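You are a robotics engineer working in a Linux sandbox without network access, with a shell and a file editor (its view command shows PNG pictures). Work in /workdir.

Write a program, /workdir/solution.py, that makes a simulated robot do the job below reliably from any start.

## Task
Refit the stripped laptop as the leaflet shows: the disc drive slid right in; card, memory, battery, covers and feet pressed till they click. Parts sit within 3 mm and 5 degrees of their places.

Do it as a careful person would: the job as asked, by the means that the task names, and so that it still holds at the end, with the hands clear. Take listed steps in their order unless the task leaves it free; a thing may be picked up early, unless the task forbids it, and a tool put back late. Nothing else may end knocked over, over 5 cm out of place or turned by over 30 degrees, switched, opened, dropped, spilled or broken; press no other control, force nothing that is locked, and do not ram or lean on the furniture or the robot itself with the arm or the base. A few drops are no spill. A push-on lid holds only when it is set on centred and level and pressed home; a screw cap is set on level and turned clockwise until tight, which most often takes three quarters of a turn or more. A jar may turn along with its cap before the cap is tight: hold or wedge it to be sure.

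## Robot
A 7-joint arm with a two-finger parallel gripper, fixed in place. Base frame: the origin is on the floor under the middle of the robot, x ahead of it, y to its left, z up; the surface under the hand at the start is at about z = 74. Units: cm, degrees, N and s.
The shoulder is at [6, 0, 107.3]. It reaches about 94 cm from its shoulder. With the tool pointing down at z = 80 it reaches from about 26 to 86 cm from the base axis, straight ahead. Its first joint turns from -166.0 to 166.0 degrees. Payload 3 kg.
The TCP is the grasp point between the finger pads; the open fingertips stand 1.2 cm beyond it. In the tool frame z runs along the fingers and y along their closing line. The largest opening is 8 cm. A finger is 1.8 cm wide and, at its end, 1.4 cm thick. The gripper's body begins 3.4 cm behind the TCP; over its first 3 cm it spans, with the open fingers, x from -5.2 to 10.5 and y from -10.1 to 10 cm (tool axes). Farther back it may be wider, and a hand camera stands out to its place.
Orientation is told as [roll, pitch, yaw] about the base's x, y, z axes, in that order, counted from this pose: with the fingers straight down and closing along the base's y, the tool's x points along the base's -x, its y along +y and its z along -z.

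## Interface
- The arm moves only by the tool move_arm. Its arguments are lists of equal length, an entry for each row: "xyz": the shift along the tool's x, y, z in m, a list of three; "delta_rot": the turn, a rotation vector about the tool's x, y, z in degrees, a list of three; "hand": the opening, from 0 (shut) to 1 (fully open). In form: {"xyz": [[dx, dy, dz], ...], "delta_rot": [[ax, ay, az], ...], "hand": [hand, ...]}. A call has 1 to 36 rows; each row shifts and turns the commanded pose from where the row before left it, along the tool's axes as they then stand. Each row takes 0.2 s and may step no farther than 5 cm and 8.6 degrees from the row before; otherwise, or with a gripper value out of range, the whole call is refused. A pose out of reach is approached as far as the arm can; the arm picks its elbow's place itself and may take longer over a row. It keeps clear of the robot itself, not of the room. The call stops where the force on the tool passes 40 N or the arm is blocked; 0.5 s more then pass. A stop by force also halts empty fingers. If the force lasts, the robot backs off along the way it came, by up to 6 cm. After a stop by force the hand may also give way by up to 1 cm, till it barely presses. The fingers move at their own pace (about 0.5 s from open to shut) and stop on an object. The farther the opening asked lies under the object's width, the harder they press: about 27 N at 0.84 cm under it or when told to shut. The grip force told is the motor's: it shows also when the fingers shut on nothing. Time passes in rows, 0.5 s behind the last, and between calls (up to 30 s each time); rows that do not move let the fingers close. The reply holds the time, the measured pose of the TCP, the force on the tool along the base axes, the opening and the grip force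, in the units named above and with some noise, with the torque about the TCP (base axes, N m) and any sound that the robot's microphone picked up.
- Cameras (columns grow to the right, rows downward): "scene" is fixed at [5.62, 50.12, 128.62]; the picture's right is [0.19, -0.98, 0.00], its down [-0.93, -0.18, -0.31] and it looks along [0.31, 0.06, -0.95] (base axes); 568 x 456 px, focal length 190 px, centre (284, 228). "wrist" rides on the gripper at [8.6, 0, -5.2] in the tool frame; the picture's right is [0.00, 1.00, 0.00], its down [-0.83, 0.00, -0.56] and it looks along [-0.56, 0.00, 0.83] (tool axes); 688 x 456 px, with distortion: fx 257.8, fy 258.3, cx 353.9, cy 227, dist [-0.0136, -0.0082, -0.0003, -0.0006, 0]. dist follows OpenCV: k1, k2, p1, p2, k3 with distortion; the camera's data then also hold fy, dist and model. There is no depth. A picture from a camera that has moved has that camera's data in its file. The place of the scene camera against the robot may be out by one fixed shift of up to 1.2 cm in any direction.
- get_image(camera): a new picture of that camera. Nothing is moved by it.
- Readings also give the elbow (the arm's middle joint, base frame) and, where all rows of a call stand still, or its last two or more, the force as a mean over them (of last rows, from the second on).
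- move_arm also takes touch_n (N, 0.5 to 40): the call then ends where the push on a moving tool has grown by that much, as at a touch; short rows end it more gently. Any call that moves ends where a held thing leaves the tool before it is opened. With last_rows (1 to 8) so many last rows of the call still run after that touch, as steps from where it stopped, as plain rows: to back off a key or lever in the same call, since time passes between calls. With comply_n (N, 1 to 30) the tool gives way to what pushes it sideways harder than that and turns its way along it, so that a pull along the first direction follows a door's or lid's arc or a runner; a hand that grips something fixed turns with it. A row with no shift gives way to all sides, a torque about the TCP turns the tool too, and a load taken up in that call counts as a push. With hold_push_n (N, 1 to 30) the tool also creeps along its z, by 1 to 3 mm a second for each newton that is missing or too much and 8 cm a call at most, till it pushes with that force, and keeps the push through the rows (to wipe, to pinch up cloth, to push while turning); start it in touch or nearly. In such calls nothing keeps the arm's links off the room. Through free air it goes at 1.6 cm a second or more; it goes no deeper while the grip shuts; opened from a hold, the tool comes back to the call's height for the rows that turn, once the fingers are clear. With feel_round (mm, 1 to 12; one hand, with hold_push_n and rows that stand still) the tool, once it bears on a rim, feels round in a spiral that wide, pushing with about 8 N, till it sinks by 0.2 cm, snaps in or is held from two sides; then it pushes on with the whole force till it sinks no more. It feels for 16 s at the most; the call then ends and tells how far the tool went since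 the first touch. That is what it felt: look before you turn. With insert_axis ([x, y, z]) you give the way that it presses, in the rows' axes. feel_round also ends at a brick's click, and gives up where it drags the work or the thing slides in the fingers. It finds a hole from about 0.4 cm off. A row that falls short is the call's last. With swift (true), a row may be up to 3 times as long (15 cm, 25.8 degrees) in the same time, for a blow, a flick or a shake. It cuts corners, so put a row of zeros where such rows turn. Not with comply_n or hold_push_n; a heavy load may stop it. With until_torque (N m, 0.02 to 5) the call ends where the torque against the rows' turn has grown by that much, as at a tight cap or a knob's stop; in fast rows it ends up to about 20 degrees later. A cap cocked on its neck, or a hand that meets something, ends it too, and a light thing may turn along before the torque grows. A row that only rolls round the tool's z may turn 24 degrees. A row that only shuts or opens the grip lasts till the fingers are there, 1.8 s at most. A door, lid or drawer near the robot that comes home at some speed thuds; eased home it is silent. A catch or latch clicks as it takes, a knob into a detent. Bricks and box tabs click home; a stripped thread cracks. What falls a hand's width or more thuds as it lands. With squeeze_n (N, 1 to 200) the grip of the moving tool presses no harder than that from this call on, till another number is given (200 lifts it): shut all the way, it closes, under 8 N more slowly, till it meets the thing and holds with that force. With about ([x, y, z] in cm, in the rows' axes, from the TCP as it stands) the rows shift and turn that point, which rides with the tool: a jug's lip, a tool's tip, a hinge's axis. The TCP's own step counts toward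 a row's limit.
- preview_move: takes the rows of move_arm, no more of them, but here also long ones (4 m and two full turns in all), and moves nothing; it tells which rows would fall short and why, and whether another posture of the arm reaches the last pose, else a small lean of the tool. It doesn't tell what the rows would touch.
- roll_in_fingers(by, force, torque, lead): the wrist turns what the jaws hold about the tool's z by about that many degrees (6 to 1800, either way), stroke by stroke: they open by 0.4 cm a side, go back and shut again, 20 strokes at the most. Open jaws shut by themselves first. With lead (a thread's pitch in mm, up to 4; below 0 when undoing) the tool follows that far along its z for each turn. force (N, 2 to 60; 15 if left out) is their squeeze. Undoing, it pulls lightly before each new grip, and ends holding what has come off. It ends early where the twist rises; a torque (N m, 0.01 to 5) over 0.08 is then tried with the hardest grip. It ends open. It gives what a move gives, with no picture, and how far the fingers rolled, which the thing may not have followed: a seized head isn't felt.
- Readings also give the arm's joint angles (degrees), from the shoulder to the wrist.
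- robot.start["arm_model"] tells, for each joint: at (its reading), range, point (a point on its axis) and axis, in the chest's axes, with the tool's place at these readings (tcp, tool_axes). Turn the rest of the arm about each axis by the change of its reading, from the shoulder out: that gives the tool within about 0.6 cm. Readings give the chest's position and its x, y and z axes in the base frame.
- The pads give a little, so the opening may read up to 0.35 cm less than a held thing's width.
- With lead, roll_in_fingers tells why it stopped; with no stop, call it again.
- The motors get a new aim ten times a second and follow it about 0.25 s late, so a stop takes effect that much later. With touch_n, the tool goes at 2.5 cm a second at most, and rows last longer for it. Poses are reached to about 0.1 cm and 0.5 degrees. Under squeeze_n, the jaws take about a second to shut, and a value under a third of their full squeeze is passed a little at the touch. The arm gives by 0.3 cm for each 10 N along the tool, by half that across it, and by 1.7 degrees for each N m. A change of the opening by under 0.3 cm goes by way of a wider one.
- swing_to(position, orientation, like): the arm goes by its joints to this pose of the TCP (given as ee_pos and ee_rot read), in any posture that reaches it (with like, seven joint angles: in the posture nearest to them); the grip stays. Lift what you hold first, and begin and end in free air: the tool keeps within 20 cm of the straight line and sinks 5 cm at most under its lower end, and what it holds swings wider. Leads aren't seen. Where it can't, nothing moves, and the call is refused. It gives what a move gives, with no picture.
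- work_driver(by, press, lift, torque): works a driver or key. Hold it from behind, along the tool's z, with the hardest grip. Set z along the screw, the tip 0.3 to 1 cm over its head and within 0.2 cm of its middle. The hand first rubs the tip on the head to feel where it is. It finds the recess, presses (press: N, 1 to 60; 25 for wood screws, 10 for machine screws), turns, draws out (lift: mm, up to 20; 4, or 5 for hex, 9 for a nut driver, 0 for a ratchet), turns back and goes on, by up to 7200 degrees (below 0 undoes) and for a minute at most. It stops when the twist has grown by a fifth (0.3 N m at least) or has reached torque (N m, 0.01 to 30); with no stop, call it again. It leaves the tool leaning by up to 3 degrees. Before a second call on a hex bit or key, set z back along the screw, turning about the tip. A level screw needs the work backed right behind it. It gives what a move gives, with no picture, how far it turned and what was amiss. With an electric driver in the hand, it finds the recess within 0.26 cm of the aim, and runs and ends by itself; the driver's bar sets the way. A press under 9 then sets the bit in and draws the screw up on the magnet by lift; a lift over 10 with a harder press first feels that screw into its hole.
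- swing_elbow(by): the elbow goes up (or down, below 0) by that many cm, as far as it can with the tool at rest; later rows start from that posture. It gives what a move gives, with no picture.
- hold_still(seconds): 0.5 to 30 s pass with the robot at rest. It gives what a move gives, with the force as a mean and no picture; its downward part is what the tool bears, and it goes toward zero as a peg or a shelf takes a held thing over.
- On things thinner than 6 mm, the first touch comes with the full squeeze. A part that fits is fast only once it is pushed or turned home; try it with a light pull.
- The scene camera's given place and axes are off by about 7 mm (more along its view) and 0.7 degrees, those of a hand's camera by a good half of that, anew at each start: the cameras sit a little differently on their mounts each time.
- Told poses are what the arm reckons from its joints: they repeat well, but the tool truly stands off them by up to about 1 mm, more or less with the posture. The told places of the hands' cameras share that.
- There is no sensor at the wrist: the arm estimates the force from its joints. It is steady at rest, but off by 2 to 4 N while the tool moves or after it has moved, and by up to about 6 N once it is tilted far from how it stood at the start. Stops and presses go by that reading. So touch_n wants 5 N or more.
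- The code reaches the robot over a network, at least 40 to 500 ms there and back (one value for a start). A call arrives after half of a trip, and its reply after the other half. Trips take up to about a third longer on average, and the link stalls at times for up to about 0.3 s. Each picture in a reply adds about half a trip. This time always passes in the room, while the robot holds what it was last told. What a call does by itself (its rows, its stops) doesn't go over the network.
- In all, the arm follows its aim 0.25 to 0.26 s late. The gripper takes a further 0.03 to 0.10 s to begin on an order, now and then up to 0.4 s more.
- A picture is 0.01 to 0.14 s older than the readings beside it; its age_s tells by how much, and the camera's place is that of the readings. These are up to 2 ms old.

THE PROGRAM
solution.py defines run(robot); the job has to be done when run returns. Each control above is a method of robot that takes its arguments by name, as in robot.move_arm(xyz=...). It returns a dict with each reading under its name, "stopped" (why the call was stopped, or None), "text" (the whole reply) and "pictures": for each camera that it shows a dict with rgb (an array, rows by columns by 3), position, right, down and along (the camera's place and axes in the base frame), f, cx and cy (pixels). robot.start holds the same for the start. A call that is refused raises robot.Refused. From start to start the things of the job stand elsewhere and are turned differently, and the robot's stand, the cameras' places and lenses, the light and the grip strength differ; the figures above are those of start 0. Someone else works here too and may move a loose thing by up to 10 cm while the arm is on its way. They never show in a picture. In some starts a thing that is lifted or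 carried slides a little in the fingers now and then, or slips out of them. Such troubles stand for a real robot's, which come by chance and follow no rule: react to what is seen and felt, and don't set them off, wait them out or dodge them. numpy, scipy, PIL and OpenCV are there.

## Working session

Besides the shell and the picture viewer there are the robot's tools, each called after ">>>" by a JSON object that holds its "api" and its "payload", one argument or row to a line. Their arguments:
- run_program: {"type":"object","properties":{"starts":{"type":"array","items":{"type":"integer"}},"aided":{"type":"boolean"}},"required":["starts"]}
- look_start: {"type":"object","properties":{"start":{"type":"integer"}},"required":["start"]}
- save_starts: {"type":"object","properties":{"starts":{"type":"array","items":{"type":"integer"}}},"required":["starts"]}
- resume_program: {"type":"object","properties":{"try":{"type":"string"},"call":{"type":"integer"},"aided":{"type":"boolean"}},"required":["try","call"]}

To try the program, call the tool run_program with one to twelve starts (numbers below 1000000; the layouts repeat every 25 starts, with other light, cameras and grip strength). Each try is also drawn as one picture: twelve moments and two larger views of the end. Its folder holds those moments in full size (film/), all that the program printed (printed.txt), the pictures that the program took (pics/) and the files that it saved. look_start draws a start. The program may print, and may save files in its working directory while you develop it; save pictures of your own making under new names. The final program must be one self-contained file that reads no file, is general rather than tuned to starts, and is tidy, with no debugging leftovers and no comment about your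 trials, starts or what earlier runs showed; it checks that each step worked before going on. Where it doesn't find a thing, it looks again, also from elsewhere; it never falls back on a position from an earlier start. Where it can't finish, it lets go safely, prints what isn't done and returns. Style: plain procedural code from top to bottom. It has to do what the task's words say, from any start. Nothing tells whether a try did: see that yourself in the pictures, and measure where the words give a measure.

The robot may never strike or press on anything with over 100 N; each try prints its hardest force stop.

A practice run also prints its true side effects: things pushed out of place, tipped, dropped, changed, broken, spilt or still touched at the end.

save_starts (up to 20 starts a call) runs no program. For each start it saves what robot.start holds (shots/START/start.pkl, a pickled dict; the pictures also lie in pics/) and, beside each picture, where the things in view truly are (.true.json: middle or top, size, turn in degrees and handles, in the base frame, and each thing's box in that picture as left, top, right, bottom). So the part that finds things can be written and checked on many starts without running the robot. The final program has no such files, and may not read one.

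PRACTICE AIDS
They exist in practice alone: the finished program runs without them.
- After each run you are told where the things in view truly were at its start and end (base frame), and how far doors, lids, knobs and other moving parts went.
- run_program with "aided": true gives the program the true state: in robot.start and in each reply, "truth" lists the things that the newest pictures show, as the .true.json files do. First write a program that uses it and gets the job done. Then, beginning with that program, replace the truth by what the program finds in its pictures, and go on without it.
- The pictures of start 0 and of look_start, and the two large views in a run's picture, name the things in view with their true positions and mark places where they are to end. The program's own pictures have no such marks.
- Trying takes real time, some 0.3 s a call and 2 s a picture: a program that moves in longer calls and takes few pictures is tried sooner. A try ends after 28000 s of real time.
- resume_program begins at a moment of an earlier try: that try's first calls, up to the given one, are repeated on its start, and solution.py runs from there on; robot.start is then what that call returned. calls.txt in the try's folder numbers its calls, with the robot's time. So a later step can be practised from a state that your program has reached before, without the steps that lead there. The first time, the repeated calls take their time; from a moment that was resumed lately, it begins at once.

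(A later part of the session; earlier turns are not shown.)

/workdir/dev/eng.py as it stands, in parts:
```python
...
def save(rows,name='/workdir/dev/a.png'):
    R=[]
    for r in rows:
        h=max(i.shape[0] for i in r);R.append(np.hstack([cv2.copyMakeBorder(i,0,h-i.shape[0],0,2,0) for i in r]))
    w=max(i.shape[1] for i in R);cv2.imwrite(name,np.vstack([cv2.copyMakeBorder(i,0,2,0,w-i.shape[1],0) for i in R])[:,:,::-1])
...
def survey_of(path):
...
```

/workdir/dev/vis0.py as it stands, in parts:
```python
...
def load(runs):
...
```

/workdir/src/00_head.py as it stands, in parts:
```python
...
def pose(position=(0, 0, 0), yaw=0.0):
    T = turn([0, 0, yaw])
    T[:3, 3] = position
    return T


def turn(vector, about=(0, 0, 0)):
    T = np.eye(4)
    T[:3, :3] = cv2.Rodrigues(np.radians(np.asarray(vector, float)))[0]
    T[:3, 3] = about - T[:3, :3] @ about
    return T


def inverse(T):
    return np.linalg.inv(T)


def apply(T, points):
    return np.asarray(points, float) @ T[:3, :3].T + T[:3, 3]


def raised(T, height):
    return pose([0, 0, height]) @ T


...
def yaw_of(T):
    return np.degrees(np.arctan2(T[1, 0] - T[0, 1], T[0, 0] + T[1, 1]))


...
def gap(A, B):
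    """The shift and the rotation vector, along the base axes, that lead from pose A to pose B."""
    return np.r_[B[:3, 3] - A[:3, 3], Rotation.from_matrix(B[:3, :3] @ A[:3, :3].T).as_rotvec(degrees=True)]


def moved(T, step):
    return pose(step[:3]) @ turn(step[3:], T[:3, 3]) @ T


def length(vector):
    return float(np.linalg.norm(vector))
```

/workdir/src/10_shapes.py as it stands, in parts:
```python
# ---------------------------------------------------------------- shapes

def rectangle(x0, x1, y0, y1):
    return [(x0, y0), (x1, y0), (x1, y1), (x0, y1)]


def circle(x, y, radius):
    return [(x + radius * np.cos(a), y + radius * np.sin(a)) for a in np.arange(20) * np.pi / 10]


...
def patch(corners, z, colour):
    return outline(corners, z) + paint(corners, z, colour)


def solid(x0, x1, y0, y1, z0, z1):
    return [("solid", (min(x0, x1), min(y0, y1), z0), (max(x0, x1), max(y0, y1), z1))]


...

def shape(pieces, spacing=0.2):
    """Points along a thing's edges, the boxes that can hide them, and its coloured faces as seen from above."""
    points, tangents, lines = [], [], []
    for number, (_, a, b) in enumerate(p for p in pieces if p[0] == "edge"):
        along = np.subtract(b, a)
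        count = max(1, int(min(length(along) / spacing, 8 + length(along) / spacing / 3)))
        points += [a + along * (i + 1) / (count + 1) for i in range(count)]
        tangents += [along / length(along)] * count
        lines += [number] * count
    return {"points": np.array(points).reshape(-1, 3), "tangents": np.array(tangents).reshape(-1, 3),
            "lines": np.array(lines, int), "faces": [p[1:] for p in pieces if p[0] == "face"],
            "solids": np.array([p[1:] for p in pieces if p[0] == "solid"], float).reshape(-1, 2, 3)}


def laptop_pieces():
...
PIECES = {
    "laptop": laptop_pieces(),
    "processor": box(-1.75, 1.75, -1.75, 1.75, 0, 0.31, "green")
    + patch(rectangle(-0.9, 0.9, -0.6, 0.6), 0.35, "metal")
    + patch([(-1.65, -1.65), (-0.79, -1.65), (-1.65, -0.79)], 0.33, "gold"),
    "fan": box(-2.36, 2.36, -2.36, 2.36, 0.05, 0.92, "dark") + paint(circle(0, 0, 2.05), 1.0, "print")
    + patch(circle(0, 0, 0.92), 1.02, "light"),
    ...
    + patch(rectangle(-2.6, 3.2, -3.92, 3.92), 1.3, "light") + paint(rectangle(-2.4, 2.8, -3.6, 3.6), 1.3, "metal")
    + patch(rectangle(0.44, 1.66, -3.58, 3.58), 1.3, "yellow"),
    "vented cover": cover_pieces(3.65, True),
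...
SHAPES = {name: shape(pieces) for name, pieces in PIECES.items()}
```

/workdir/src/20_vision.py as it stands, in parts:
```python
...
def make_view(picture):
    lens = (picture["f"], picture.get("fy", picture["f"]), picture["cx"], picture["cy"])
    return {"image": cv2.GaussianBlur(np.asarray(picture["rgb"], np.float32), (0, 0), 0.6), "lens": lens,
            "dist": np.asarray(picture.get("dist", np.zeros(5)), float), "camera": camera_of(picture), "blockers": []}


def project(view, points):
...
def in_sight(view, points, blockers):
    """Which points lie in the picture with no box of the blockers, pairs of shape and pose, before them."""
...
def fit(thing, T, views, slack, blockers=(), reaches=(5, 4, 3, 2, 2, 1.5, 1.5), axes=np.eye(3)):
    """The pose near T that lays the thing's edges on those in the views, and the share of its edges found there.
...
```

View /workdir/dev/a.png

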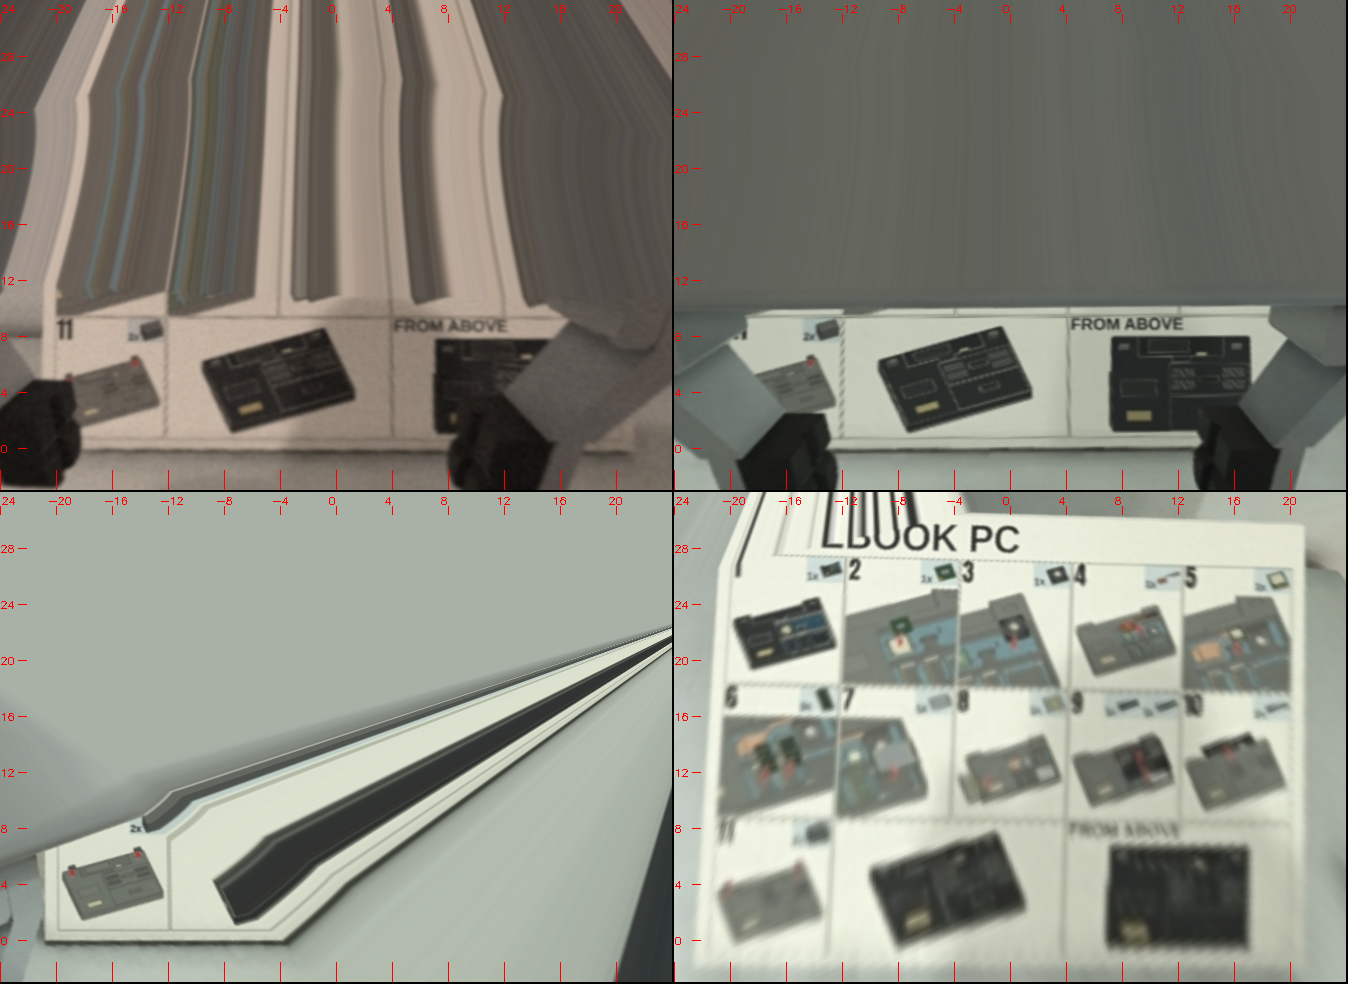

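```bash
cd /workdir && python3 - <<'E'
s=open('src/10_shapes.py').read()
s=s.replace('"board"','"blue"').replace('"yellow"','"gold"')
s=s.replace('''def shape(pieces, spacing=0.2):
    """Points along a thing's edges, the boxes that can hide them, and its coloured faces as seen from above."""''','''def colour_spots(faces):
    """Spots on a thing's faces as seen from above, and round it, with their colours and weights.

    The spots round it weigh against a match where they show the colour of its first face.
    """
    corners = np.concatenate([face[0] for face in faces])
    rim = float(np.clip(0.12 * np.ptp(corners, axis=0).min(), 0.6, 2.0))
    low, scale = corners.min(0) - 2 * rim, 12 / rim
    labels = np.zeros(((corners.max(0) + 2 * rim - low) * scale).astype(int)[::-1], np.uint8)
    for number, face in enumerate(faces):
        cv2.fillPoly(labels, [np.round((face[0] - low) * scale).astype(np.int32)], number + 1)
    even = cv2.morphologyEx(labels, cv2.MORPH_GRADIENT, np.ones((3, 3))) == 0
    colours = np.array([-1] + [COLOURS.index(face[2]) for face in faces])[labels]
    heights = np.array([faces[0][1]] + [face[1] for face in faces])[labels]
    spots = []
    for colour in np.unique(colours):
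        rows, columns = np.nonzero(even & (colours == colour) & (cv2.dilate(labels, np.ones((25, 25))) > 0))
        chosen = np.random.default_rng(0).permutation(len(rows))[:int(np.clip(len(rows) ** 0.5, 10, 48))]
        spots += [(*(low + np.array([x, y]) / scale), heights[y, x], colour, len(rows) ** 0.3 / len(chosen))
                  for y, x in zip(rows[chosen], columns[chosen])]
    spots = np.array(spots)
    inside = spots[:, 3] >= 0
    weights = np.where(inside, spots[:, 4] / spots[inside, 4].sum(), -0.7 / np.sum(~inside))
    return spots[:, :3], np.where(inside, spots[:, 3], COLOURS.index(faces[0][2])).astype(int), weights


def shape(pieces, spacing=0.2):
    """Points along a thing's edges, the boxes that make its bulk, and spots of its colours."""''')
s=s.replace('''    return {"points": np.array(points).reshape(-1, 3), "tangents": np.array(tangents).reshape(-1, 3),
            "lines": np.array(lines, int), "faces": [p[1:] for p in pieces if p[0] == "face"],''','''    faces = [p[1:] for p in pieces if p[0] == "face"]
    return {"points": np.array(points).reshape(-1, 3), "tangents": np.array(tangents).reshape(-1, 3),
            "lines": np.array(lines, int), "spots": colour_spots(faces) if faces else None,''')
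s=s.replace('''# ---------------------------------------------------------------- shapes
''','''# ---------------------------------------------------------------- shapes

COLOURS = ("dark", "print", "light", "metal", "green", "gold", "copper", "blue", "grey")

''')
s=s.replace('''    "laptop": laptop_pieces(),
''','''    "laptop": laptop_pieces(),
    "leaflet": patch(rectangle(-21, 21, 0, 9.4), 0, "light") + solid(-21, 21, 0, 29.7, -30, 0)
    + patch([(-7.3, 1.2), (1.5, 3.8), (-0.7, 8.7), (-9.5, 6.2)], 0, "dark")
    + patch(rectangle(7.2, 17.3, 1.3, 8.0), 0, "dark"),
''')
open('src/10_shapes.py','w').write(s)
E
cat > src/25_colour.py <<'E'
# ---------------------------------------------------------------- finding shapes by their colours

def within(values, low, high, soft):
    return np.clip(np.minimum(values - low, high - values) / soft + 0.5, 0, 1)


def white_of(views):
    """The colour of the pale grey surfaces that fill much of the views."""
    pixels = np.concatenate([view["image"][::4, ::4].reshape(-1, 3) for view in views])
    pixels = pixels[pixels.min(1) > 0.7 * pixels.max(1)]
    low, high = np.percentile(pixels.sum(1), [72, 94])
    return np.median(pixels[(pixels.sum(1) >= low) & (pixels.sum(1) <= high)], axis=0)


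def unblocked(view, blockers):
    """A mask of the pixels that no box of the blockers covers."""
    mask = np.ones(view["image"].shape[:2], np.uint8)
    for blocker, T in blockers:
        for ends in blocker["solids"]:
            corners = apply(T, np.array(np.meshgrid(*ends.T)).reshape(3, -1).T)
            if apply(inverse(view["camera"]), corners)[:, 2].min() > 0.5:
                cv2.fillConvexPoly(mask, cv2.convexHull(project(view, corners).astype(np.int32)), 0)
    return mask


def classify(view, white):
    """Gives the view a map of how well each pixel suits each of the colours; its last layer tells what isn't hidden."""
    logs = np.log((view["image"] + 4) / (white + 4)).astype(np.float32)
    light, red, blue = logs.mean(2), logs[..., 0] - logs[..., 1], logs[..., 2] - logs[..., 1]
    ground = cv2.medianBlur(np.ascontiguousarray(view["image"][::4, ::4]).astype(np.uint8), 29)
    apart = logs - np.log((cv2.resize(ground, light.shape[::-1]) + 4.0) / (white + 4))
    stands_out = within(np.abs(apart.mean(2)) + np.ptp(apart, axis=2), 0.13, 9, 0.1)
    neutral = within(red, -0.13, 0.14, 0.08) * within(blue, -0.13, 0.14, 0.08)
    pale = within(red, -0.1, 0.14, 0.08) * within(blue, -0.24, 0.12, 0.08)
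    layers = [neutral * within(light, -9, -0.72, 0.3),
              neutral * within(light, -1.3, 0.0, 0.5),
              pale * within(light, -0.42, 9, 0.3),
              neutral * within(light, -0.85, 9, 0.3),
              within(red, -9, -0.13, 0.12) * within(blue, -9, -0.08, 0.12),
              within(red, -0.08, 0.32, 0.12) * within(blue, -9, -0.27, 0.12),
              within(red, 0.22, 9, 0.14) * within(blue, -0.6, -0.02, 0.12),
              within(red, -9, -0.13, 0.1) * within(blue, 0.11, 9, 0.08),
              neutral * within(light, -1.35, 0.05, 0.15) * stands_out,
              np.ones_like(light)]
    mask = cv2.erode(unblocked(view, view["blockers"]), np.ones((3, 3)), borderValue=0)
    view["colours"] = (np.stack(layers, -1) * mask[..., None] * 255).astype(np.uint8)
    return view


def likeness(thing, poses, views, blockers=()):
    """How well the views show the thing's colours at each of the poses, up to 1."""
    spots, colours, weights = thing["spots"]
    points = np.einsum("nij,mj->nmi", poses[:, :3, :3], spots) + poses[:, None, :3, 3]
    found, seen = 0.3 * 20, 20.0
    for view in views:
        layers = view["colours"] * unblocked(view, blockers)[..., None] if blockers else view["colours"]
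        x, y = np.moveaxis(np.clip(project(view, points) + 0.5, 0, np.array(layers.shape[1::-1]) - 1).astype(int), -1, 0)
        found, seen = found + layers[y, x, colours].astype(float), seen + layers[y, x, -1].astype(float)
    return (found / seen) @ weights


def chart(views, frame, bounds, cell, blockers=()):
    """The colour maps of the views, laid together on the level plane of the frame."""
    x, y = np.meshgrid(np.arange(bounds[0], bounds[1], cell), np.arange(bounds[2], bounds[3], cell))
    points, total = apply(frame, np.stack([x, y, 0 * x], -1)), 0.0
    for view in views:
        rays = view["camera"][:3, 3] - points
        steepness = (rays[..., 2] / np.linalg.norm(rays, axis=2)) ** 8
        layers = view["colours"] * unblocked(view, blockers)[..., None]
        x, y = np.moveaxis(np.clip(project(view, points) + 0.5, 0, np.array(layers.shape[1::-1]) - 1).astype(int), -1, 0)
        total = total + layers[y, x] * steepness[..., None]
    return {"layers": (total / (total[..., -1:] + 1e-9)).astype(np.float32), "points": points, "cell": cell,
            "yaw": yaw_of(frame)}


def candidates(thing, plan, count):
    """The places on a chart, best first, that look most like the thing from above, each with its score."""
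    spots, colours, weights = thing["spots"]
    reach = np.linalg.norm(spots[:, :2], axis=1).max()
    half, yaws = int(reach / plan["cell"]) + 3, np.arange(0, 360, 20 if reach < 5 else 6)
    layers = {colour: cv2.GaussianBlur(plan["layers"][..., colour], (0, 0), 0.7) for colour in set(colours)}
    best, best_yaw = np.full((2,) + plan["layers"].shape[:2], -1.0)
    for yaw in yaws:
        x, y = np.round(apply(pose(yaw=yaw), spots)[:, :2] / plan["cell"] + half).astype(int).T
        score = 0.0
        for colour, layer in layers.items():
            kernel = np.zeros((2 * half + 1, 2 * half + 1), np.float32)
            np.add.at(kernel, (y, x), weights * (colours == colour))
            score = score + cv2.filter2D(layer, -1, kernel, borderType=cv2.BORDER_CONSTANT)
        best, best_yaw = np.maximum(score, best), np.where(score > best, yaw, best_yaw)
    found = []
    for _ in range(count):
        y, x = np.unravel_index(np.argmax(best), best.shape)
        found.append((best[y, x], pose(plan["points"][y, x] - [0, 0, spots[0, 2]], plan["yaw"] + best_yaw[y, x])))
        cv2.circle(best, (int(x), int(y)), int(max(2.5, 0.6 * reach) / plan["cell"]), -1.0, -1)
    return found


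E
cat > /tmp/a.py <<'E'
exec(open('/workdir/dev/eng.py').read())
import json
for s in sorted(int(d) for d in os.listdir('shots')):
    S=pickle.load(open(f'shots/{s}/start.pkl','rb'));t0=time.time()
    V=[make_view(S['pictures'][c]) for c in('scene',)];V=[classify(v,white_of([v])) for v in V]
    T={}
    for f in glob.glob(f'shots/{s}/pics/*.true.json'):
        J=json.load(open(f));J=J['things'] if isinstance(J,dict) else J
        for t in J:T[t['name']]=t
    hp=T.get('heat pipe');L=pose([*hp['centre'][:2],74],hp['yaw'])@pose([31.3,-15.25,0])
    C=candidates(SHAPES['laptop'],chart(V,pose([0,0,77]),(-60,105,-100,100),.7),2)
    print(s,white_of(V).round(),'%.2f %.2f'%(C[0][0],C[1][0]),gap(L,C[0][1])[[0,1,5]],'%.1fs'%(time.time()-t0))
E
python3 /tmp/a.py
```

```text
0 [193. 194. 186.] 0.57 0.51 [-0.35  0.02 -3.  ] 0.6s
1 [155. 157. 146.] 0.64 0.46 [ 0.12 -0.05  3.  ] 0.6s
2 [161. 169. 170.] 0.64 0.46 [ 0.05 -0.5  -0.  ] 0.6s
3 [158. 162. 152.] 0.69 0.48 [-1.25  1.42  3.  ] 0.6s
4 [214. 219. 206.] 0.67 0.47 [-0.55  0.02  3.  ] 0.6s
5 [157. 161. 152.] 0.55 0.46 [-1.25 -0.58  3.  ] 0.5s
6 [169. 166. 156.] 0.49 0.47 [-32.05  30.82  51.  ] 0.5s
7 [143. 153. 150.] 0.58 0.51 [-0.55 -0.68  3.  ] 0.5s
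8 [155. 174. 171.] 0.68 0.52 [ 0.15 -0.68  3.  ] 0.5s
9 [202. 209. 198.] 0.63 0.48 [ 0.35 -0.68  3.  ] 0.6s
10 [153. 158. 151.] 0.64 0.49 [0.25 0.02 3.  ] 0.6s
11 [198. 200. 185.] 0.69 0.49 [-0.65  2.4  -0.  ] 0.6s
12 [172. 171. 159.] 0.72 0.48 [-0.55 -0.68  3.  ] 0.6s
13 [170. 185. 177.] 0.61 0.50 [ 0.15 -0.58  3.  ] 0.6s
14 [157. 165. 162.] 0.51 0.46 [-0.58  2.05  3.  ] 0.6s
15 [178. 162. 142.] 0.52 0.46 [1.62 2.15 3.  ] 0.6s
16 [168. 162. 149.] 0.62 0.46 [ 0.85  1.5  -0.  ] 0.6s
17 [118. 120. 112.] 0.55 0.49 [ 0.85  2.9  -0.  ] 0.6s
18 [170. 193. 198.] 0.70 0.49 [-1.15  0.02 -3.  ] 0.6s
19 [161. 157. 147.] 0.52 0.50 [-0.55 -2.08 -3.  ] 0.5s
20 [185. 192. 189.] 0.48 0.48 [ 0.15 -2.08 -3.  ] 0.5s
21 [144. 153. 142.] 0.70 0.46 [ 0.15  0.9  -0.  ] 0.6s
22 [175. 176. 170.] 0.63 0.49 [ 0.15 -0.68 -3.  ] 0.6s
23 [211. 208. 195.] 0.63 0.47 [-0.55 -1.38  3.  ] 0.5s
24 [168. 171. 162.] 0.61 0.48 [ 1.65 -0.08  3.  ] 0.6s
46 [194. 208. 198.] 0.58 0.46 [ 0.85  0.2  -0.  ] 0.6s
71 [148. 156. 155.] 0.67 0.47 [-2.65  0.2  -0.  ] 0.6s
96 [151. 158. 150.] 0.68 0.46 [-2.65  1.6  -0.  ] 0.6s
121 [137. 131. 121.] 0.71 0.46 [-0.55 -2.6  -0.  ] 0.6s
146 [167. 174. 171.] 0.70 0.46 [-2.05 -1.9  -0.  ] 0.6s
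171 [174. 189. 201.] 0.67 0.47 [-1.35  0.9  -0.  ] 0.6s
196 [160. 167. 161.] 0.70 0.47 [-1.35  0.2  -0.  ] 0.6s
221 [126. 132. 136.] 0.74 0.47 [-0.55  0.2  -0.  ] 0.6s
```

```bash
cd /workdir && python3 - <<'E'
s=open('src/25_colour.py').read()
s=s.replace('''    return {"layers": (total / (total[..., -1:] + 1e-9)).astype(np.float32), "points": points, "cell": cell,
            "yaw": yaw_of(frame)}''','''    layers = (total + 0.3 * 0.01) / (total[..., -1:] + 0.01)
    return {"layers": layers.astype(np.float32), "points": points, "cell": cell, "yaw": yaw_of(frame)}''')
s=s.replace("cv2.filter2D(layer, -1, kernel, borderType=cv2.BORDER_CONSTANT)","cv2.filter2D(layer, -1, kernel)")
s+='''def colour_fit(thing, T, views, spread, blockers=()):
    """The pose at which the views best show the thing's colours, by a random search that narrows from the spread."""
    chance = np.random.default_rng(0)
    middle, scatter = np.zeros(6), np.diag(np.square(spread))
    for count in (500, 250, 250, 150, 150, 150):
        steps = chance.multivariate_normal(middle, scatter, count)
        poses = np.tile(T, (count, 1, 1))
        poses[:, :3, :3] = Rotation.from_rotvec(steps[:, 3:], degrees=True).as_matrix() @ T[:3, :3]
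        poses[:, :3, 3] += steps[:, :3]
        scores = likeness(thing, poses, views, blockers) - 0.002 * np.square(steps / spread).sum(1)
        best = steps[np.argsort(-scores)[:count // 10]]
        middle, scatter = best.mean(0), 1.2 * np.cov(best.T) + 0.1 * scatter
    return moved(T, middle)


def best_fit(thing, guesses, views, slack, blockers=()):
    """Of the edge fits from these guesses, the best one: its pose, its support, and the likeness of its colours."""
    fits = [fit(thing, T, views, slack, blockers, reaches=(7, 5, 4, 3, 2, 1.5)) for T in guesses]
    colours = likeness(thing, np.array([T for T, _ in fits]), views, blockers)
    best = int(np.argmax([support for _, support in fits] + colours))
    return *fit(thing, fits[best][0], views, slack, blockers, reaches=(3, 2, 1.5, 1.5)), colours[best]


'''
open('src/25_colour.py','w').write(s)
E
cat > /tmp/a.py <<'E'
exec(open('/workdir/dev/eng.py').read())
ims=[]
for r in ('25','42','44'):
    S=survey_of(f'runs/012_start{r}/survey.pkl');L=S['job']['laptop'];V=S['views'];t0=time.time()
    w=white_of(V);print(r,w);[classify(v,w) for v in V];print('classify',time.time()-t0)
    lf=SHAPES['leaflet'];P=np.array([L@pose([x,y,0],a)@turn([63,0,0]) for x in np.arange(-24,25,2) for y in np.arange(14,42,1.5) for a in(-6,0,6)])
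    sc=likeness(lf,P,V);T=colour_fit(lf,P[np.argmax(sc)],V,[1,1,.01,.1,.1,4]);F,s,c=best_fit(lf,[T],V,[.5,.5,.05,.2,.2,2]);print('leaflet',sc.max(),gap(np.eye(4),inverse(L)@F@turn([-63,0,0])),s,c,time.time()-t0)
    bl=[(SHAPES['laptop'],L)]
    plan=chart(V,raised(L,1.5),(-66,54,-24,40),.3,[(shape(solid(-21,21,0,12,-.1,0)),F)])
    ims.append([(plan['layers'][::-1,:,k]*255).astype(np.uint8) for k in ([6,4,7],[0,5,2],[8,8,8])])
    for n,Ts in S['P'].items():
        if n=='laptop':continue
        t0=time.time();C=candidates(SHAPES[n],plan,len(Ts)+(4 if n=='foot' else 1));t1=time.time()
        for sc,T in C:
            t2=time.time();G=min(Ts,key=lambda G:length(gap(G,T)[:2]))
            VV=sorted(V,key=lambda v:-in_sight(v,apply(T,SHAPES[n]['points']),bl).mean()/length(v['camera'][:3,3]-T[:3,3]))[:3]
            tl=15 if n in('processor','card','memory') else 2
            T1=colour_fit(SHAPES[n],T,VV,[.5,.5,.5,tl,tl,10],bl);T2,s,c=best_fit(SHAPES[n],[T1],VV,[.3,.3,.3,tl/2,tl/2,5],bl)
            print('%-13s %.2f'%(n,sc),apply(inverse(L),T[:3,3])[:2].round(),gap(G,T)[[0,1,5]].round(1),'->',gap(G,T1).round(1),gap(G,T2).round(1),'s %.2f c %.2f'%(s,c),'%.1f %.1f'%(t1-t0,time.time()-t2))
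save(ims)
E
python3 /tmp/a.py
```

```text
25 [175. 175. 169.]
classify 1.1606738567352295
leaflet 0.3324074065346648 [-6.11 28.59  0.    0.1   0.37  0.11] 0.4627675260416127 0.3481148442330513 1.7228963375091553
processor     0.67 [ 24. -11.] [ 0.1  0.1 11. ] -> [ 0.   0.  -0.  -1.2 -1.3  3.6] [-0.   0.   0.   0.4 -0.6  0.3] s 0.81 c 0.86 0.2 0.2
processor     0.49 [-25.  -9.] [-32.9  36.1 -49. ] -> [-33.1  36.5   0.7  10.4  11.9 -46.6] [-33.1  36.5   0.7  12.5  14.  -46.3] s 0.22 c 0.49 0.2 0.2
heat pipe     0.66 [-37.  16.] [ 0.8  0.8 -0. ] -> [ 0.4  0.4 -0.2  2.3 -0.9 -2.9] [ 0.2  0.1 -0.   0.4 -0.5 -0.5] s 0.69 c 0.65 0.3 0.3
heat pipe     0.51 [ 42. -23.] [ 29.1 -82.  132. ] -> [ 29.3 -82.3  -0.8  -0.5  -0.8 145.7] [ 29.3 -82.4  -0.9  -0.5  -0.8 145.7] s 0.03 c 0.49 0.3 0.3
fan           0.64 [39. 19.] [ 27.8  16.7 -40. ] -> [ 27.9  16.5  -0.8  -1.5   1.5 -39.7] [ 27.9  16.7  -0.8  -1.8   1.4 -36.7] s 0.07 c 0.62 0.3 0.3
fan           0.64 [38. 21.] [28.4 19.  80. ] -> [28.5 19.2 -1.1 -0.1  0.3 80. ] [28.3 19.1 -1.2  0.3  0.1 77.3] s 0.04 c 0.58 0.3 0.3
disk          0.68 [38. -3.] [ 0.3 -0.1 -0. ] -> [-0.1  0.   0.  -0.3 -1.6  1.1] [ 0.   0.1  0.1  0.3 -0.1  0.1] s 0.75 c 0.75 0.8 0.3
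disk          0.62 [-54. -10.] [-69.7  60.2  -0. ] -> [-70.   60.4  -1.   -1.1   3.5   5.8] [-70.   60.7  -1.3  -1.4   3.4   7.5] s 0.14 c 0.64 0.8 0.3
drive         0.79 [-28.  -7.] [ 0.1  0.2 -0. ] -> [ 0.2  0.1 -0.3  5.2  0.9 -0.3] [ 0.1  0.  -0.1  0.8  0.6  0. ] s 0.66 c 0.64 1.8 0.3
drive         0.66 [-50. -13.] [-19.4  11.6 -90. ] -> [-19.5  11.8  -1.2  -1.4   0.3 -92.1] [-19.5  11.6  -1.4   0.4  -1.  -90.6] s 0.20 c 0.65 1.8 0.3
card          0.63 [-29.  -7.] [-44.8  50.8 103. ] -> [-44.7  50.7   0.5 -35.2   0.7  95.7] [-44.7  50.6   0.5 -36.7   0.6  93.9] s 0.29 c 0.65 0.3 0.3
card          0.63 [-26.  -5.] [-41.4  49.9 -97. ] -> [-41.5  49.9   0.9   7.2  13.4 -93.9] [-41.5  50.    1.    5.1  16.  -99.6] s 0.22 c 0.65 0.3 0.2
memory        0.49 [ 5. -7.] [-16.1   9.8  12. ] -> [-16.7   9.    0.4  -9.9   4.8  11.6] [-16.7   9.    0.3 -10.    3.8  11.9] s 0.13 c 0.14 0.2 0.3
memory        0.46 [ 1. -7.] [-19.5  12.8  12. ] -> [-20.1  12.1   0.5 -11.1  12.2  12.9] [-20.   12.1   0.7  -8.2  10.5  12.4] s 0.17 c 0.15 0.2 0.3
memory        0.41 [-14. -10.] [-31.8  21.3 -88. ] -> [-32.2  21.1   0.3   3.5  13.  -80.2] [-32.2  21.1   0.3   3.3  12.7 -81.5] s 0.93 c 0.21 0.2 0.2
battery       0.65 [-48.  -4.] [-0.1  0.5 -1. ] -> [ 0.3 -0.3  0.1  1.8 -2.1  1.4] [ 0.3 -0.3  0.   0.9 -0.8  0.9] s 0.60 c 0.79 1.5 0.2
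battery       0.64 [-11. -10.] [ 22.  -30.1 179. ] -> [  22.   -30.1   -0.8    0.8    0.1 -179.3] [  22.1  -30.    -0.9    0.     0.9 -179.3] s 0.19 c 0.27 1.5 0.2
vented cover  0.89 [-28.   6.] [ 0.  -0.1 -2. ] -> [ 0.2 -0.1 -0.1  0.3  0.4 -0.3] [ 0.2 -0.1  0.   0.5  0.5 -0.3] s 0.83 c 0.93 0.7 0.4
vented cover  0.67 [9. 9.] [ 28.2 -24.1   4. ] -> [ 28.3 -24.7   0.2  -1.    0.5 -15.7] [ 28.3 -24.7   0.1  -1.2   0.9 -15.4] s 0.05 c 0.24 0.7 0.3
plain cover   0.90 [30. 13.] [-0.1 -0.  -0. ] -> [-0.1  0.   0.1 -0.9 -0.3 -0.1] [ 0.  -0.1  0.1 -0.3  0.1 -0.1] s 0.73 c 0.94 0.9 0.2
plain cover   0.74 [-28.   6.] [-46.2  36.3 174. ] -> [-46.5  36.   -0.1  -2.   -0.8 174.8] [-46.4  36.1  -0.   -1.7  -0.8 175.2] s 0.51 c 0.75 0.9 0.2
foot          0.71 [ 39. -11.] [   3.3    6.8 -161. ] -> [   3.6    6.7   -0.4   -4.     0.5 -166.1] [   3.6    6.5   -0.4   -4.9    0.4 -170.2] s 0.51 c 0.60 0.1 0.1
foot          0.70 [-22. -12.] [ -62.5   -2.4 -144. ] -> [ -62.3   -2.5    0.2   -1.1    0.1 -133.7] [ -62.2   -2.6    0.2   -0.9   -1.1 -133.8] s 0.35 c 0.72 0.1 0.1
foot          0.67 [37. -6.] [ 5.3 11.6 19. ] -> [ 5.  11.7  0.1 -1.4  1.3 11.3] [ 5.2 11.6 -0.1 -1.2  1.8 12.2] s 0.32 c 0.65 0.1 0.1
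foot          0.65 [-53. -19.] [-88.8  15.  -44. ] -> [-88.4  14.6   0.   -1.1  -1.2 -47.9] [-88.3  14.4  -0.1  -1.   -1.1 -43.8] s 0.12 c 0.72 0.1 0.1
foot          0.65 [-56. -18.] [-90.7  17.8  56. ] -> [-90.8  17.8   0.    0.5  -0.5  45. ] [-90.8  17.7  -0.1   0.5  -0.5  45.4] s 0.08 c 0.68 0.1 0.1
foot          0.65 [-18.  25.] [-33.2  20.5 -44. ] -> [-33.3  20.2   0.3   3.2  -1.9 -41.4] [-33.3  20.2   0.3   3.2  -1.8 -44.7] s 0.18 c 0.73 0.1 0.1
42 [155. 144. 133.]
classify 0.8741800785064697
leaflet 0.3280620421906746 [ 4.85 30.03 -0.   -0.   -0.23 -3.34] 0.27514440204194857 0.3196533774740379 1.2440614700317383
processor     0.63 [ 24. -11.] [-0.1  0.  -0.2] -> [-0.2  0.   0.   0.3 32.1  0.2] [-0.1  0.   0.   0.3 31.9  0.6] s 0.72 c 0.90 0.2 0.2
processor     0.50 [-28. -12.] [ -1.4  52.5 119.8] -> [ -1.3  52.6  -0.    0.6   3.6 119.8] [ -1.3  52.7  -0.1   3.5   3.4 121.7] s 0.19 c 0.40 0.2 0.2
heat pipe     0.66 [-37.  15.] [ 0.7  0.  -0.2] -> [ 0.4 -0.  -0.2  0.5 -1.3 -3.3] [ 0.1 -0.  -0.2 -1.1 -1.2 -1.5] s 0.61 c 0.63 0.2 0.2
heat pipe     0.42 [-26.  18.] [  3.4 -10.2 155.8] -> [  3.6 -10.1  -0.6   8.1   2.3 158.7] [  3.5 -10.   -0.6   8.4   2.  157.9] s 0.19 c 0.45 0.2 0.2
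fan           0.63 [36. 22.] [33.7 -4.9 19.8] -> [33.7 -4.9 -0.7  0.2  0.2 21.7] [33.7 -4.9 -0.8  0.3  0.2 22.1] s 0.02 c 0.61 0.2 0.3
fan           0.63 [34. 26.] [37.9 -2.5 39.8] -> [37.8 -2.6 -0.5  0.8  0.  39.6] [37.7 -2.6 -0.5  0.8  0.  40.4] s 0.01 c 0.61 0.2 0.2
disk          0.64 [-14. -15.] [-11.8  51.9  76.8] -> [-11.3  51.5   0.1  -1.3   2.7  85.4] [-11.2  51.3   0.2  -1.6   2.9  85.4] s 0.18 c 0.66 0.7 0.2
disk          0.61 [-22.  -7.] [  -3.6   60.3 -121.2] -> [  -3.6   60.3    0.3    2.8    0.1 -111.4] [  -3.6   60.3    0.2    2.2    1.5 -111.8] s 0.19 c 0.60 0.7 0.3
drive         0.71 [-25. -11.] [-0.4  0.  -4.2] -> [-0.1  0.1  0.   1.3  0.  -0.3] [ 0.   0.1  0.   0.5  0.2 -0.4] s 0.65 c 0.83 1.8 0.3
drive         0.41 [-52.   4.] [ 14.4  27.  -40.2] -> [ 14.7  27.1  -1.5  -1.    1.6 -39.4] [ 14.6  27.1  -1.5  -1.    1.1 -40.4] s 0.09 c 0.41 1.8 0.3
card          0.65 [-28. -13.] [-2.1 66.9 80.8] -> [-2.1 67.   0.3 -1.4  1.1 81.1] [-2.  67.   0.4  3.1 -4.5 78.2] s 0.28 c 0.51 0.2 0.2
card          0.65 [-25. -13.] [ -2.4  63.9 -99.2] -> [ -1.9  64.1   1.2  18.2  13.5 -96.9] [ -2.   64.2   1.1   9.8  16.2 -95.1] s 0.24 c 0.61 0.2 0.2
memory        0.49 [31. -3.] [-0.  -0.1 -0.2] -> [-0.  -0.1  0.1  1.1  0.2  0.4] [-0.  -0.   0.  -0.5 -0.1 -0.2] s 0.68 c 0.66 0.2 0.3
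memory        0.47 [25.  2.] [-0.2 -0.2 -4.2] -> [-0.1 -0.1 -0.   2.  10.7 -0.5] [-0.1 -0.   0.   4.2 10.6 -0.7] s 0.72 c 0.69 0.2 0.3
memory        0.45 [ 1. -7.] [-8.5 24.4 15.8] -> [-9.6 24.1  1.7 -4.3 18.7 14.7] [-9.7 24.2  1.7 -1.2 19.6 16.3] s 0.21 c 0.16 0.2 0.3
battery       0.61 [-49.  -5.] [0.2 0.5 0.8] -> [ 0.1  0.2 -0.1  0.2  1.   1.2] [ 0.1  0.1  0.  -1.5  0.3 -0.1] s 0.88 c 0.77 1.4 0.3
battery       0.60 [-10. -10.] [ -4.8 -37.9 -77.2] -> [ -6.3 -38.3   0.6  -0.5   0.4 -56. ] [ -6.2 -38.2   0.6  -0.7   0.5 -56. ] s 0.16 c 0.40 1.4 0.3
vented cover  0.89 [-28.   6.] [-0.1 -0.  -0.2] -> [ 0.1  0.1 -0.1 -1.4  1.3 -1.1] [ 0.   0.   0.   0.2  0.2 -0.1] s 0.71 c 0.90 1.0 0.4
vented cover  0.64 [9. 9.] [  2.8 -37.2  -0.2] -> [  2.5 -37.5   0.2  -0.5   1.9 -18. ] [  2.6 -37.6   0.1  -0.2   2.4 -18.5] s 0.06 c 0.24 1.0 0.3
plain cover   0.87 [30. 13.] [  0.1  -0.1 179.8] -> [  0.1  -0.   -0.2  -1.    1.4 179.4] [ -0.   -0.    0.1  -0.2   0.6 179.5] s 0.75 c 0.80 1.1 0.3
plain cover   0.71 [-29.   6.] [ -6.9  59.  173.8] -> [ -7.4  58.6  -0.   -3.1  -0.  177.9] [ -7.2  58.4  -0.   -0.3  -0.7 179.8] s 0.53 c 0.72 1.1 0.3
foot          0.76 [ 39. -11.] [  4.5 -32.4 -29.2] -> [  4.6 -32.6  -0.2  -0.6   0.3 -36.2] [  4.5 -32.7  -0.5  -0.9   0.2 -39.4] s 0.35 c 0.45 0.1 0.2
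foot          0.74 [-45.  -2.] [ 13.7  51.6 -89.2] -> [ 13.5  51.3   1.2   3.2  -0.1 -87.3] [ 13.6  51.4   1.3   3.1   0.  -84.7] s 0.42 c 0.82 0.1 0.2
foot          0.67 [ 7. 19.] [-0.1 -0.1 -9.2] -> [-0.1 -0.1 -0.1 -2.3  2.  -2.1] [-0.  -0.1  0.  -2.5  0.9 -5.4] s 0.72 c 0.73 0.1 0.2
foot          0.66 [ 11. -17.] [-2.3 -4.1 10.8] -> [-2.4 -4.2 -0.1  0.2 -0.3 12.6] [-2.4 -4.3 -0.2  0.1 -0.3 10.2] s 0.15 c 0.63 0.1 0.2
foot          0.65 [  8. -17.] [  -2.    -1.1 -169.2] -> [  -2.3   -0.6   -0.1   -1.9    0.1 -168.3] [  -2.2   -0.6   -0.1   -2.    -0.1 -169. ] s 0.16 c 0.71 0.1 0.2
foot          0.64 [35. 13.] [ -5.6 -28.5  50.8] -> [ -5.5 -28.5  -0.1   0.7   4.3  48.7] [ -5.5 -28.6   0.    0.5   4.5  43.3] s 0.31 c 0.56 0.1 0.2
44 [152. 161. 150.]
classify 1.1092567443847656
leaflet 0.30249662720940557 [-1.25 30.48  0.07  0.    0.17 -2.4 ] 0.4023169431654493 0.31435253771288596 1.6888160705566406
processor     0.57 [ 25. -13.] [ 0.1 -0.1 -1.7] -> [-0.1  0.  -0.3 12.4 26.2  1.1] [-0.1 -0.  -0.3 13.9 22.7  0.6] s 0.60 c 0.56 0.2 0.2
processor     0.50 [-36. -11.] [ -42.2   44.2 -141.7] -> [ -42.2   44.2   -0.     0.4    0.6 -142.1] [ -42.2   44.2   -0.    11.9   12.5 -144.2] s 0.26 c 0.48 0.2 0.3
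heat pipe     0.64 [-37.  16.] [0.6 0.8 0.3] -> [ 0.1  0.3 -0.1  3.3 -0.8 -3. ] [-0.   0.1 -0.   1.1 -0.6 -0.9] s 0.67 c 0.71 0.4 0.3
heat pipe     0.54 [ 41. -24.] [ 28.2 -82.2 -89.7] -> [ 28.7 -82.6  -1.2   3.4   1.2 -58.6] [ 28.6 -82.7  -1.2   3.6   1.2 -59.1] s 0.03 c 0.47 0.4 0.3
fan           0.64 [-56. -16.] [-65.1  58.    4.3] -> [-65.3  58.   -0.8  -0.2  -0.2   4.9] [-65.3  57.9  -0.9  -0.1  -0.3   4.7] s 0.15 c 0.59 0.3 0.3
fan           0.63 [44. 30.] [38.  21.1 64.3] -> [38.  20.8 -0.6  0.  -0.  64.8] [38.  20.8 -0.6  0.  -0.  64.7] s 0.00 c 0.61 0.3 0.3
disk          0.66 [38. -3.] [ 0.2 -0.2  0.3] -> [ 0.1  0.1 -0.   0.5  0.5  0.8] [ 0.1  0.  -0.1  0.7  0.3  0.2] s 0.79 c 0.72 0.9 0.3
disk          0.61 [-16. -15.] [-46.8  29.5   0.3] -> [-46.9  29.9  -1.2  -0.2   0.7   7.8] [-46.7  30.2  -1.3  -0.3   0.6   4.1] s 0.18 c 0.46 0.9 0.3
drive         0.77 [-34.  -8.] [ 0.  -0.1 -1.7] -> [ 0.1 -0.1 -0.3 -1.1 -2.8  0.9] [ 0.1 -0.1 -0.  -5.  -5.3 -0. ] s 0.79 c 0.86 1.9 0.3
drive         0.43 [-53. -15.] [-18.5   8.5 -97.7] -> [-18.    9.1  -1.3   0.6  -5.3 -92.8] [-17.9   9.2  -1.1   1.   -4.5 -93.5] s 0.16 c 0.48 1.9 0.3
card          0.64 [-36.  -7.] [-49.3  56.7   2.3] -> [-49.3  56.7   0.2  -0.8  -4.3   2.8] [-49.5  56.7   0.2  -2.1   7.6   1.5] s 0.40 c 0.64 0.3 0.3
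card          0.63 [-36. -10.] [ -51.4   54.5 -177.7] -> [ -51.3   54.4   -0.2   16.5   21.4 -177. ] [-51.3  54.5  -0.3 -17.2 -31.2 174. ] s 0.35 c 0.64 0.3 0.3
memory        0.49 [24. -3.] [-0.  -0.2  0.3] -> [ 0.  -0.1 -0.  -0.2 -0.7  0.2] [ 0.  -0.  -0.   0.2 -0.2  0.3] s 0.77 c 0.70 0.3 0.4
memory        0.47 [ 5. -7.] [-16.   10.1   0.3] -> [-17.2   9.    0.1  -0.7  -0.   -7. ] [-17.2   9.    0.2  -3.4   0.   -6.3] s 0.16 c 0.17 0.3 0.4
memory        0.47 [ 1. -7.] [-19.4  13.5   0.3] -> [-20.2  12.8  -0.2  -0.7  -4.2   0.1] [-20.2  12.6  -0.2  -3.   -2.1   0.7] s 0.17 c 0.14 0.3 0.3
battery       0.66 [-10. -10.] [  25.8  -28.8 -116.7] -> [  25.5  -28.1   -0.3   -0.5    1.2 -116.8] [  25.5  -27.9   -0.5   -0.3    2.9 -117.2] s 0.14 c 0.31 1.6 0.3
battery       0.61 [ 31. -19.] [ 49.3 -63.9  87.3] -> [ 49.3 -63.9  -0.1  -0.4   0.2  88.2] [ 49.3 -64.   -0.1  -0.1   0.4  88.3] s 0.10 c 0.57 1.6 0.4
vented cover  0.89 [-28.   7.] [0.2 0.1 0.3] -> [ 0.  -0.  -0.2  0.  -0.  -0.3] [ 0.1 -0.1 -0.   0.6  0.3  0.4] s 0.82 c 0.91 1.0 0.4
vented cover  0.67 [30. 12.] [  45.4  -37.  -179.7] -> [  45.4  -37.2    0.     4.4    7.4 -179.5] [  45.3  -37.2    0.2    2.7    5.  -178.7] s 0.21 c 0.81 1.0 0.4
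plain cover   0.89 [30. 12.] [ 0.1 -0.2  0.3] -> [-0.   0.2 -0.  -0.3 -0.7 -1. ] [-0.1  0.   0.1  0.2  0.2 -0.9] s 0.57 c 0.90 1.0 0.3
plain cover   0.73 [-29.   6.] [-45.9  37.3 174.3] -> [-46.   36.9  -0.   -0.4   0.4 177.8] [-45.7  36.8  -0.1   0.    0.3 179.9] s 0.57 c 0.71 1.0 0.3
foot          0.74 [22.  4.] [ 0.2 -0.3  1.3] -> [ 0.2 -0.1 -0.1  0.2 -1.7  2.3] [ 0.  -0.   0.   0.5 -1.4  1.4] s 0.63 c 0.85 0.1 0.2
foot          0.72 [ 39. -13.] [-20.8 -10.7 148.3] -> [-21.  -10.2   1.    0.2  -1.4 134.6] [-21.  -10.1   1.    0.1  -1.4 127. ] s 0.44 c 0.66 0.1 0.2
foot          0.68 [-59. -18.] [-73.9  40.9  61.3] -> [-73.8  40.6  -0.6  -0.9   0.2  58.7] [-73.7  40.4  -0.7  -0.8   0.2  61.2] s 0.17 c 0.75 0.1 0.2
foot          0.67 [ 22. -20.] [-16.9 -17.1 -78.7] -> [-17.2 -17.1  -0.5  -0.5   0.3 -84.3] [-17.1 -17.2  -0.3  -0.4   0.4 -85.7] s 0.16 c 0.77 0.1 0.2
foot          0.65 [-36.   4.] [ -42.1   40.2 -118.7] -> [ -42.2   40.3   -0.5    0.3   -0.  -118.5] [ -42.3   40.2   -0.2    0.8   -0.  -119.4] s 0.46 c 0.68 0.1 0.2
foot          0.64 [ 29. -22.] [-13.9 -23.9 -18.7] -> [-13.8 -23.7   0.1   2.5   0.3 -15. ] [-13.9 -23.7   0.1   2.4   0.3 -12.2] s 0.32 c 0.70 0.1 0.2
```

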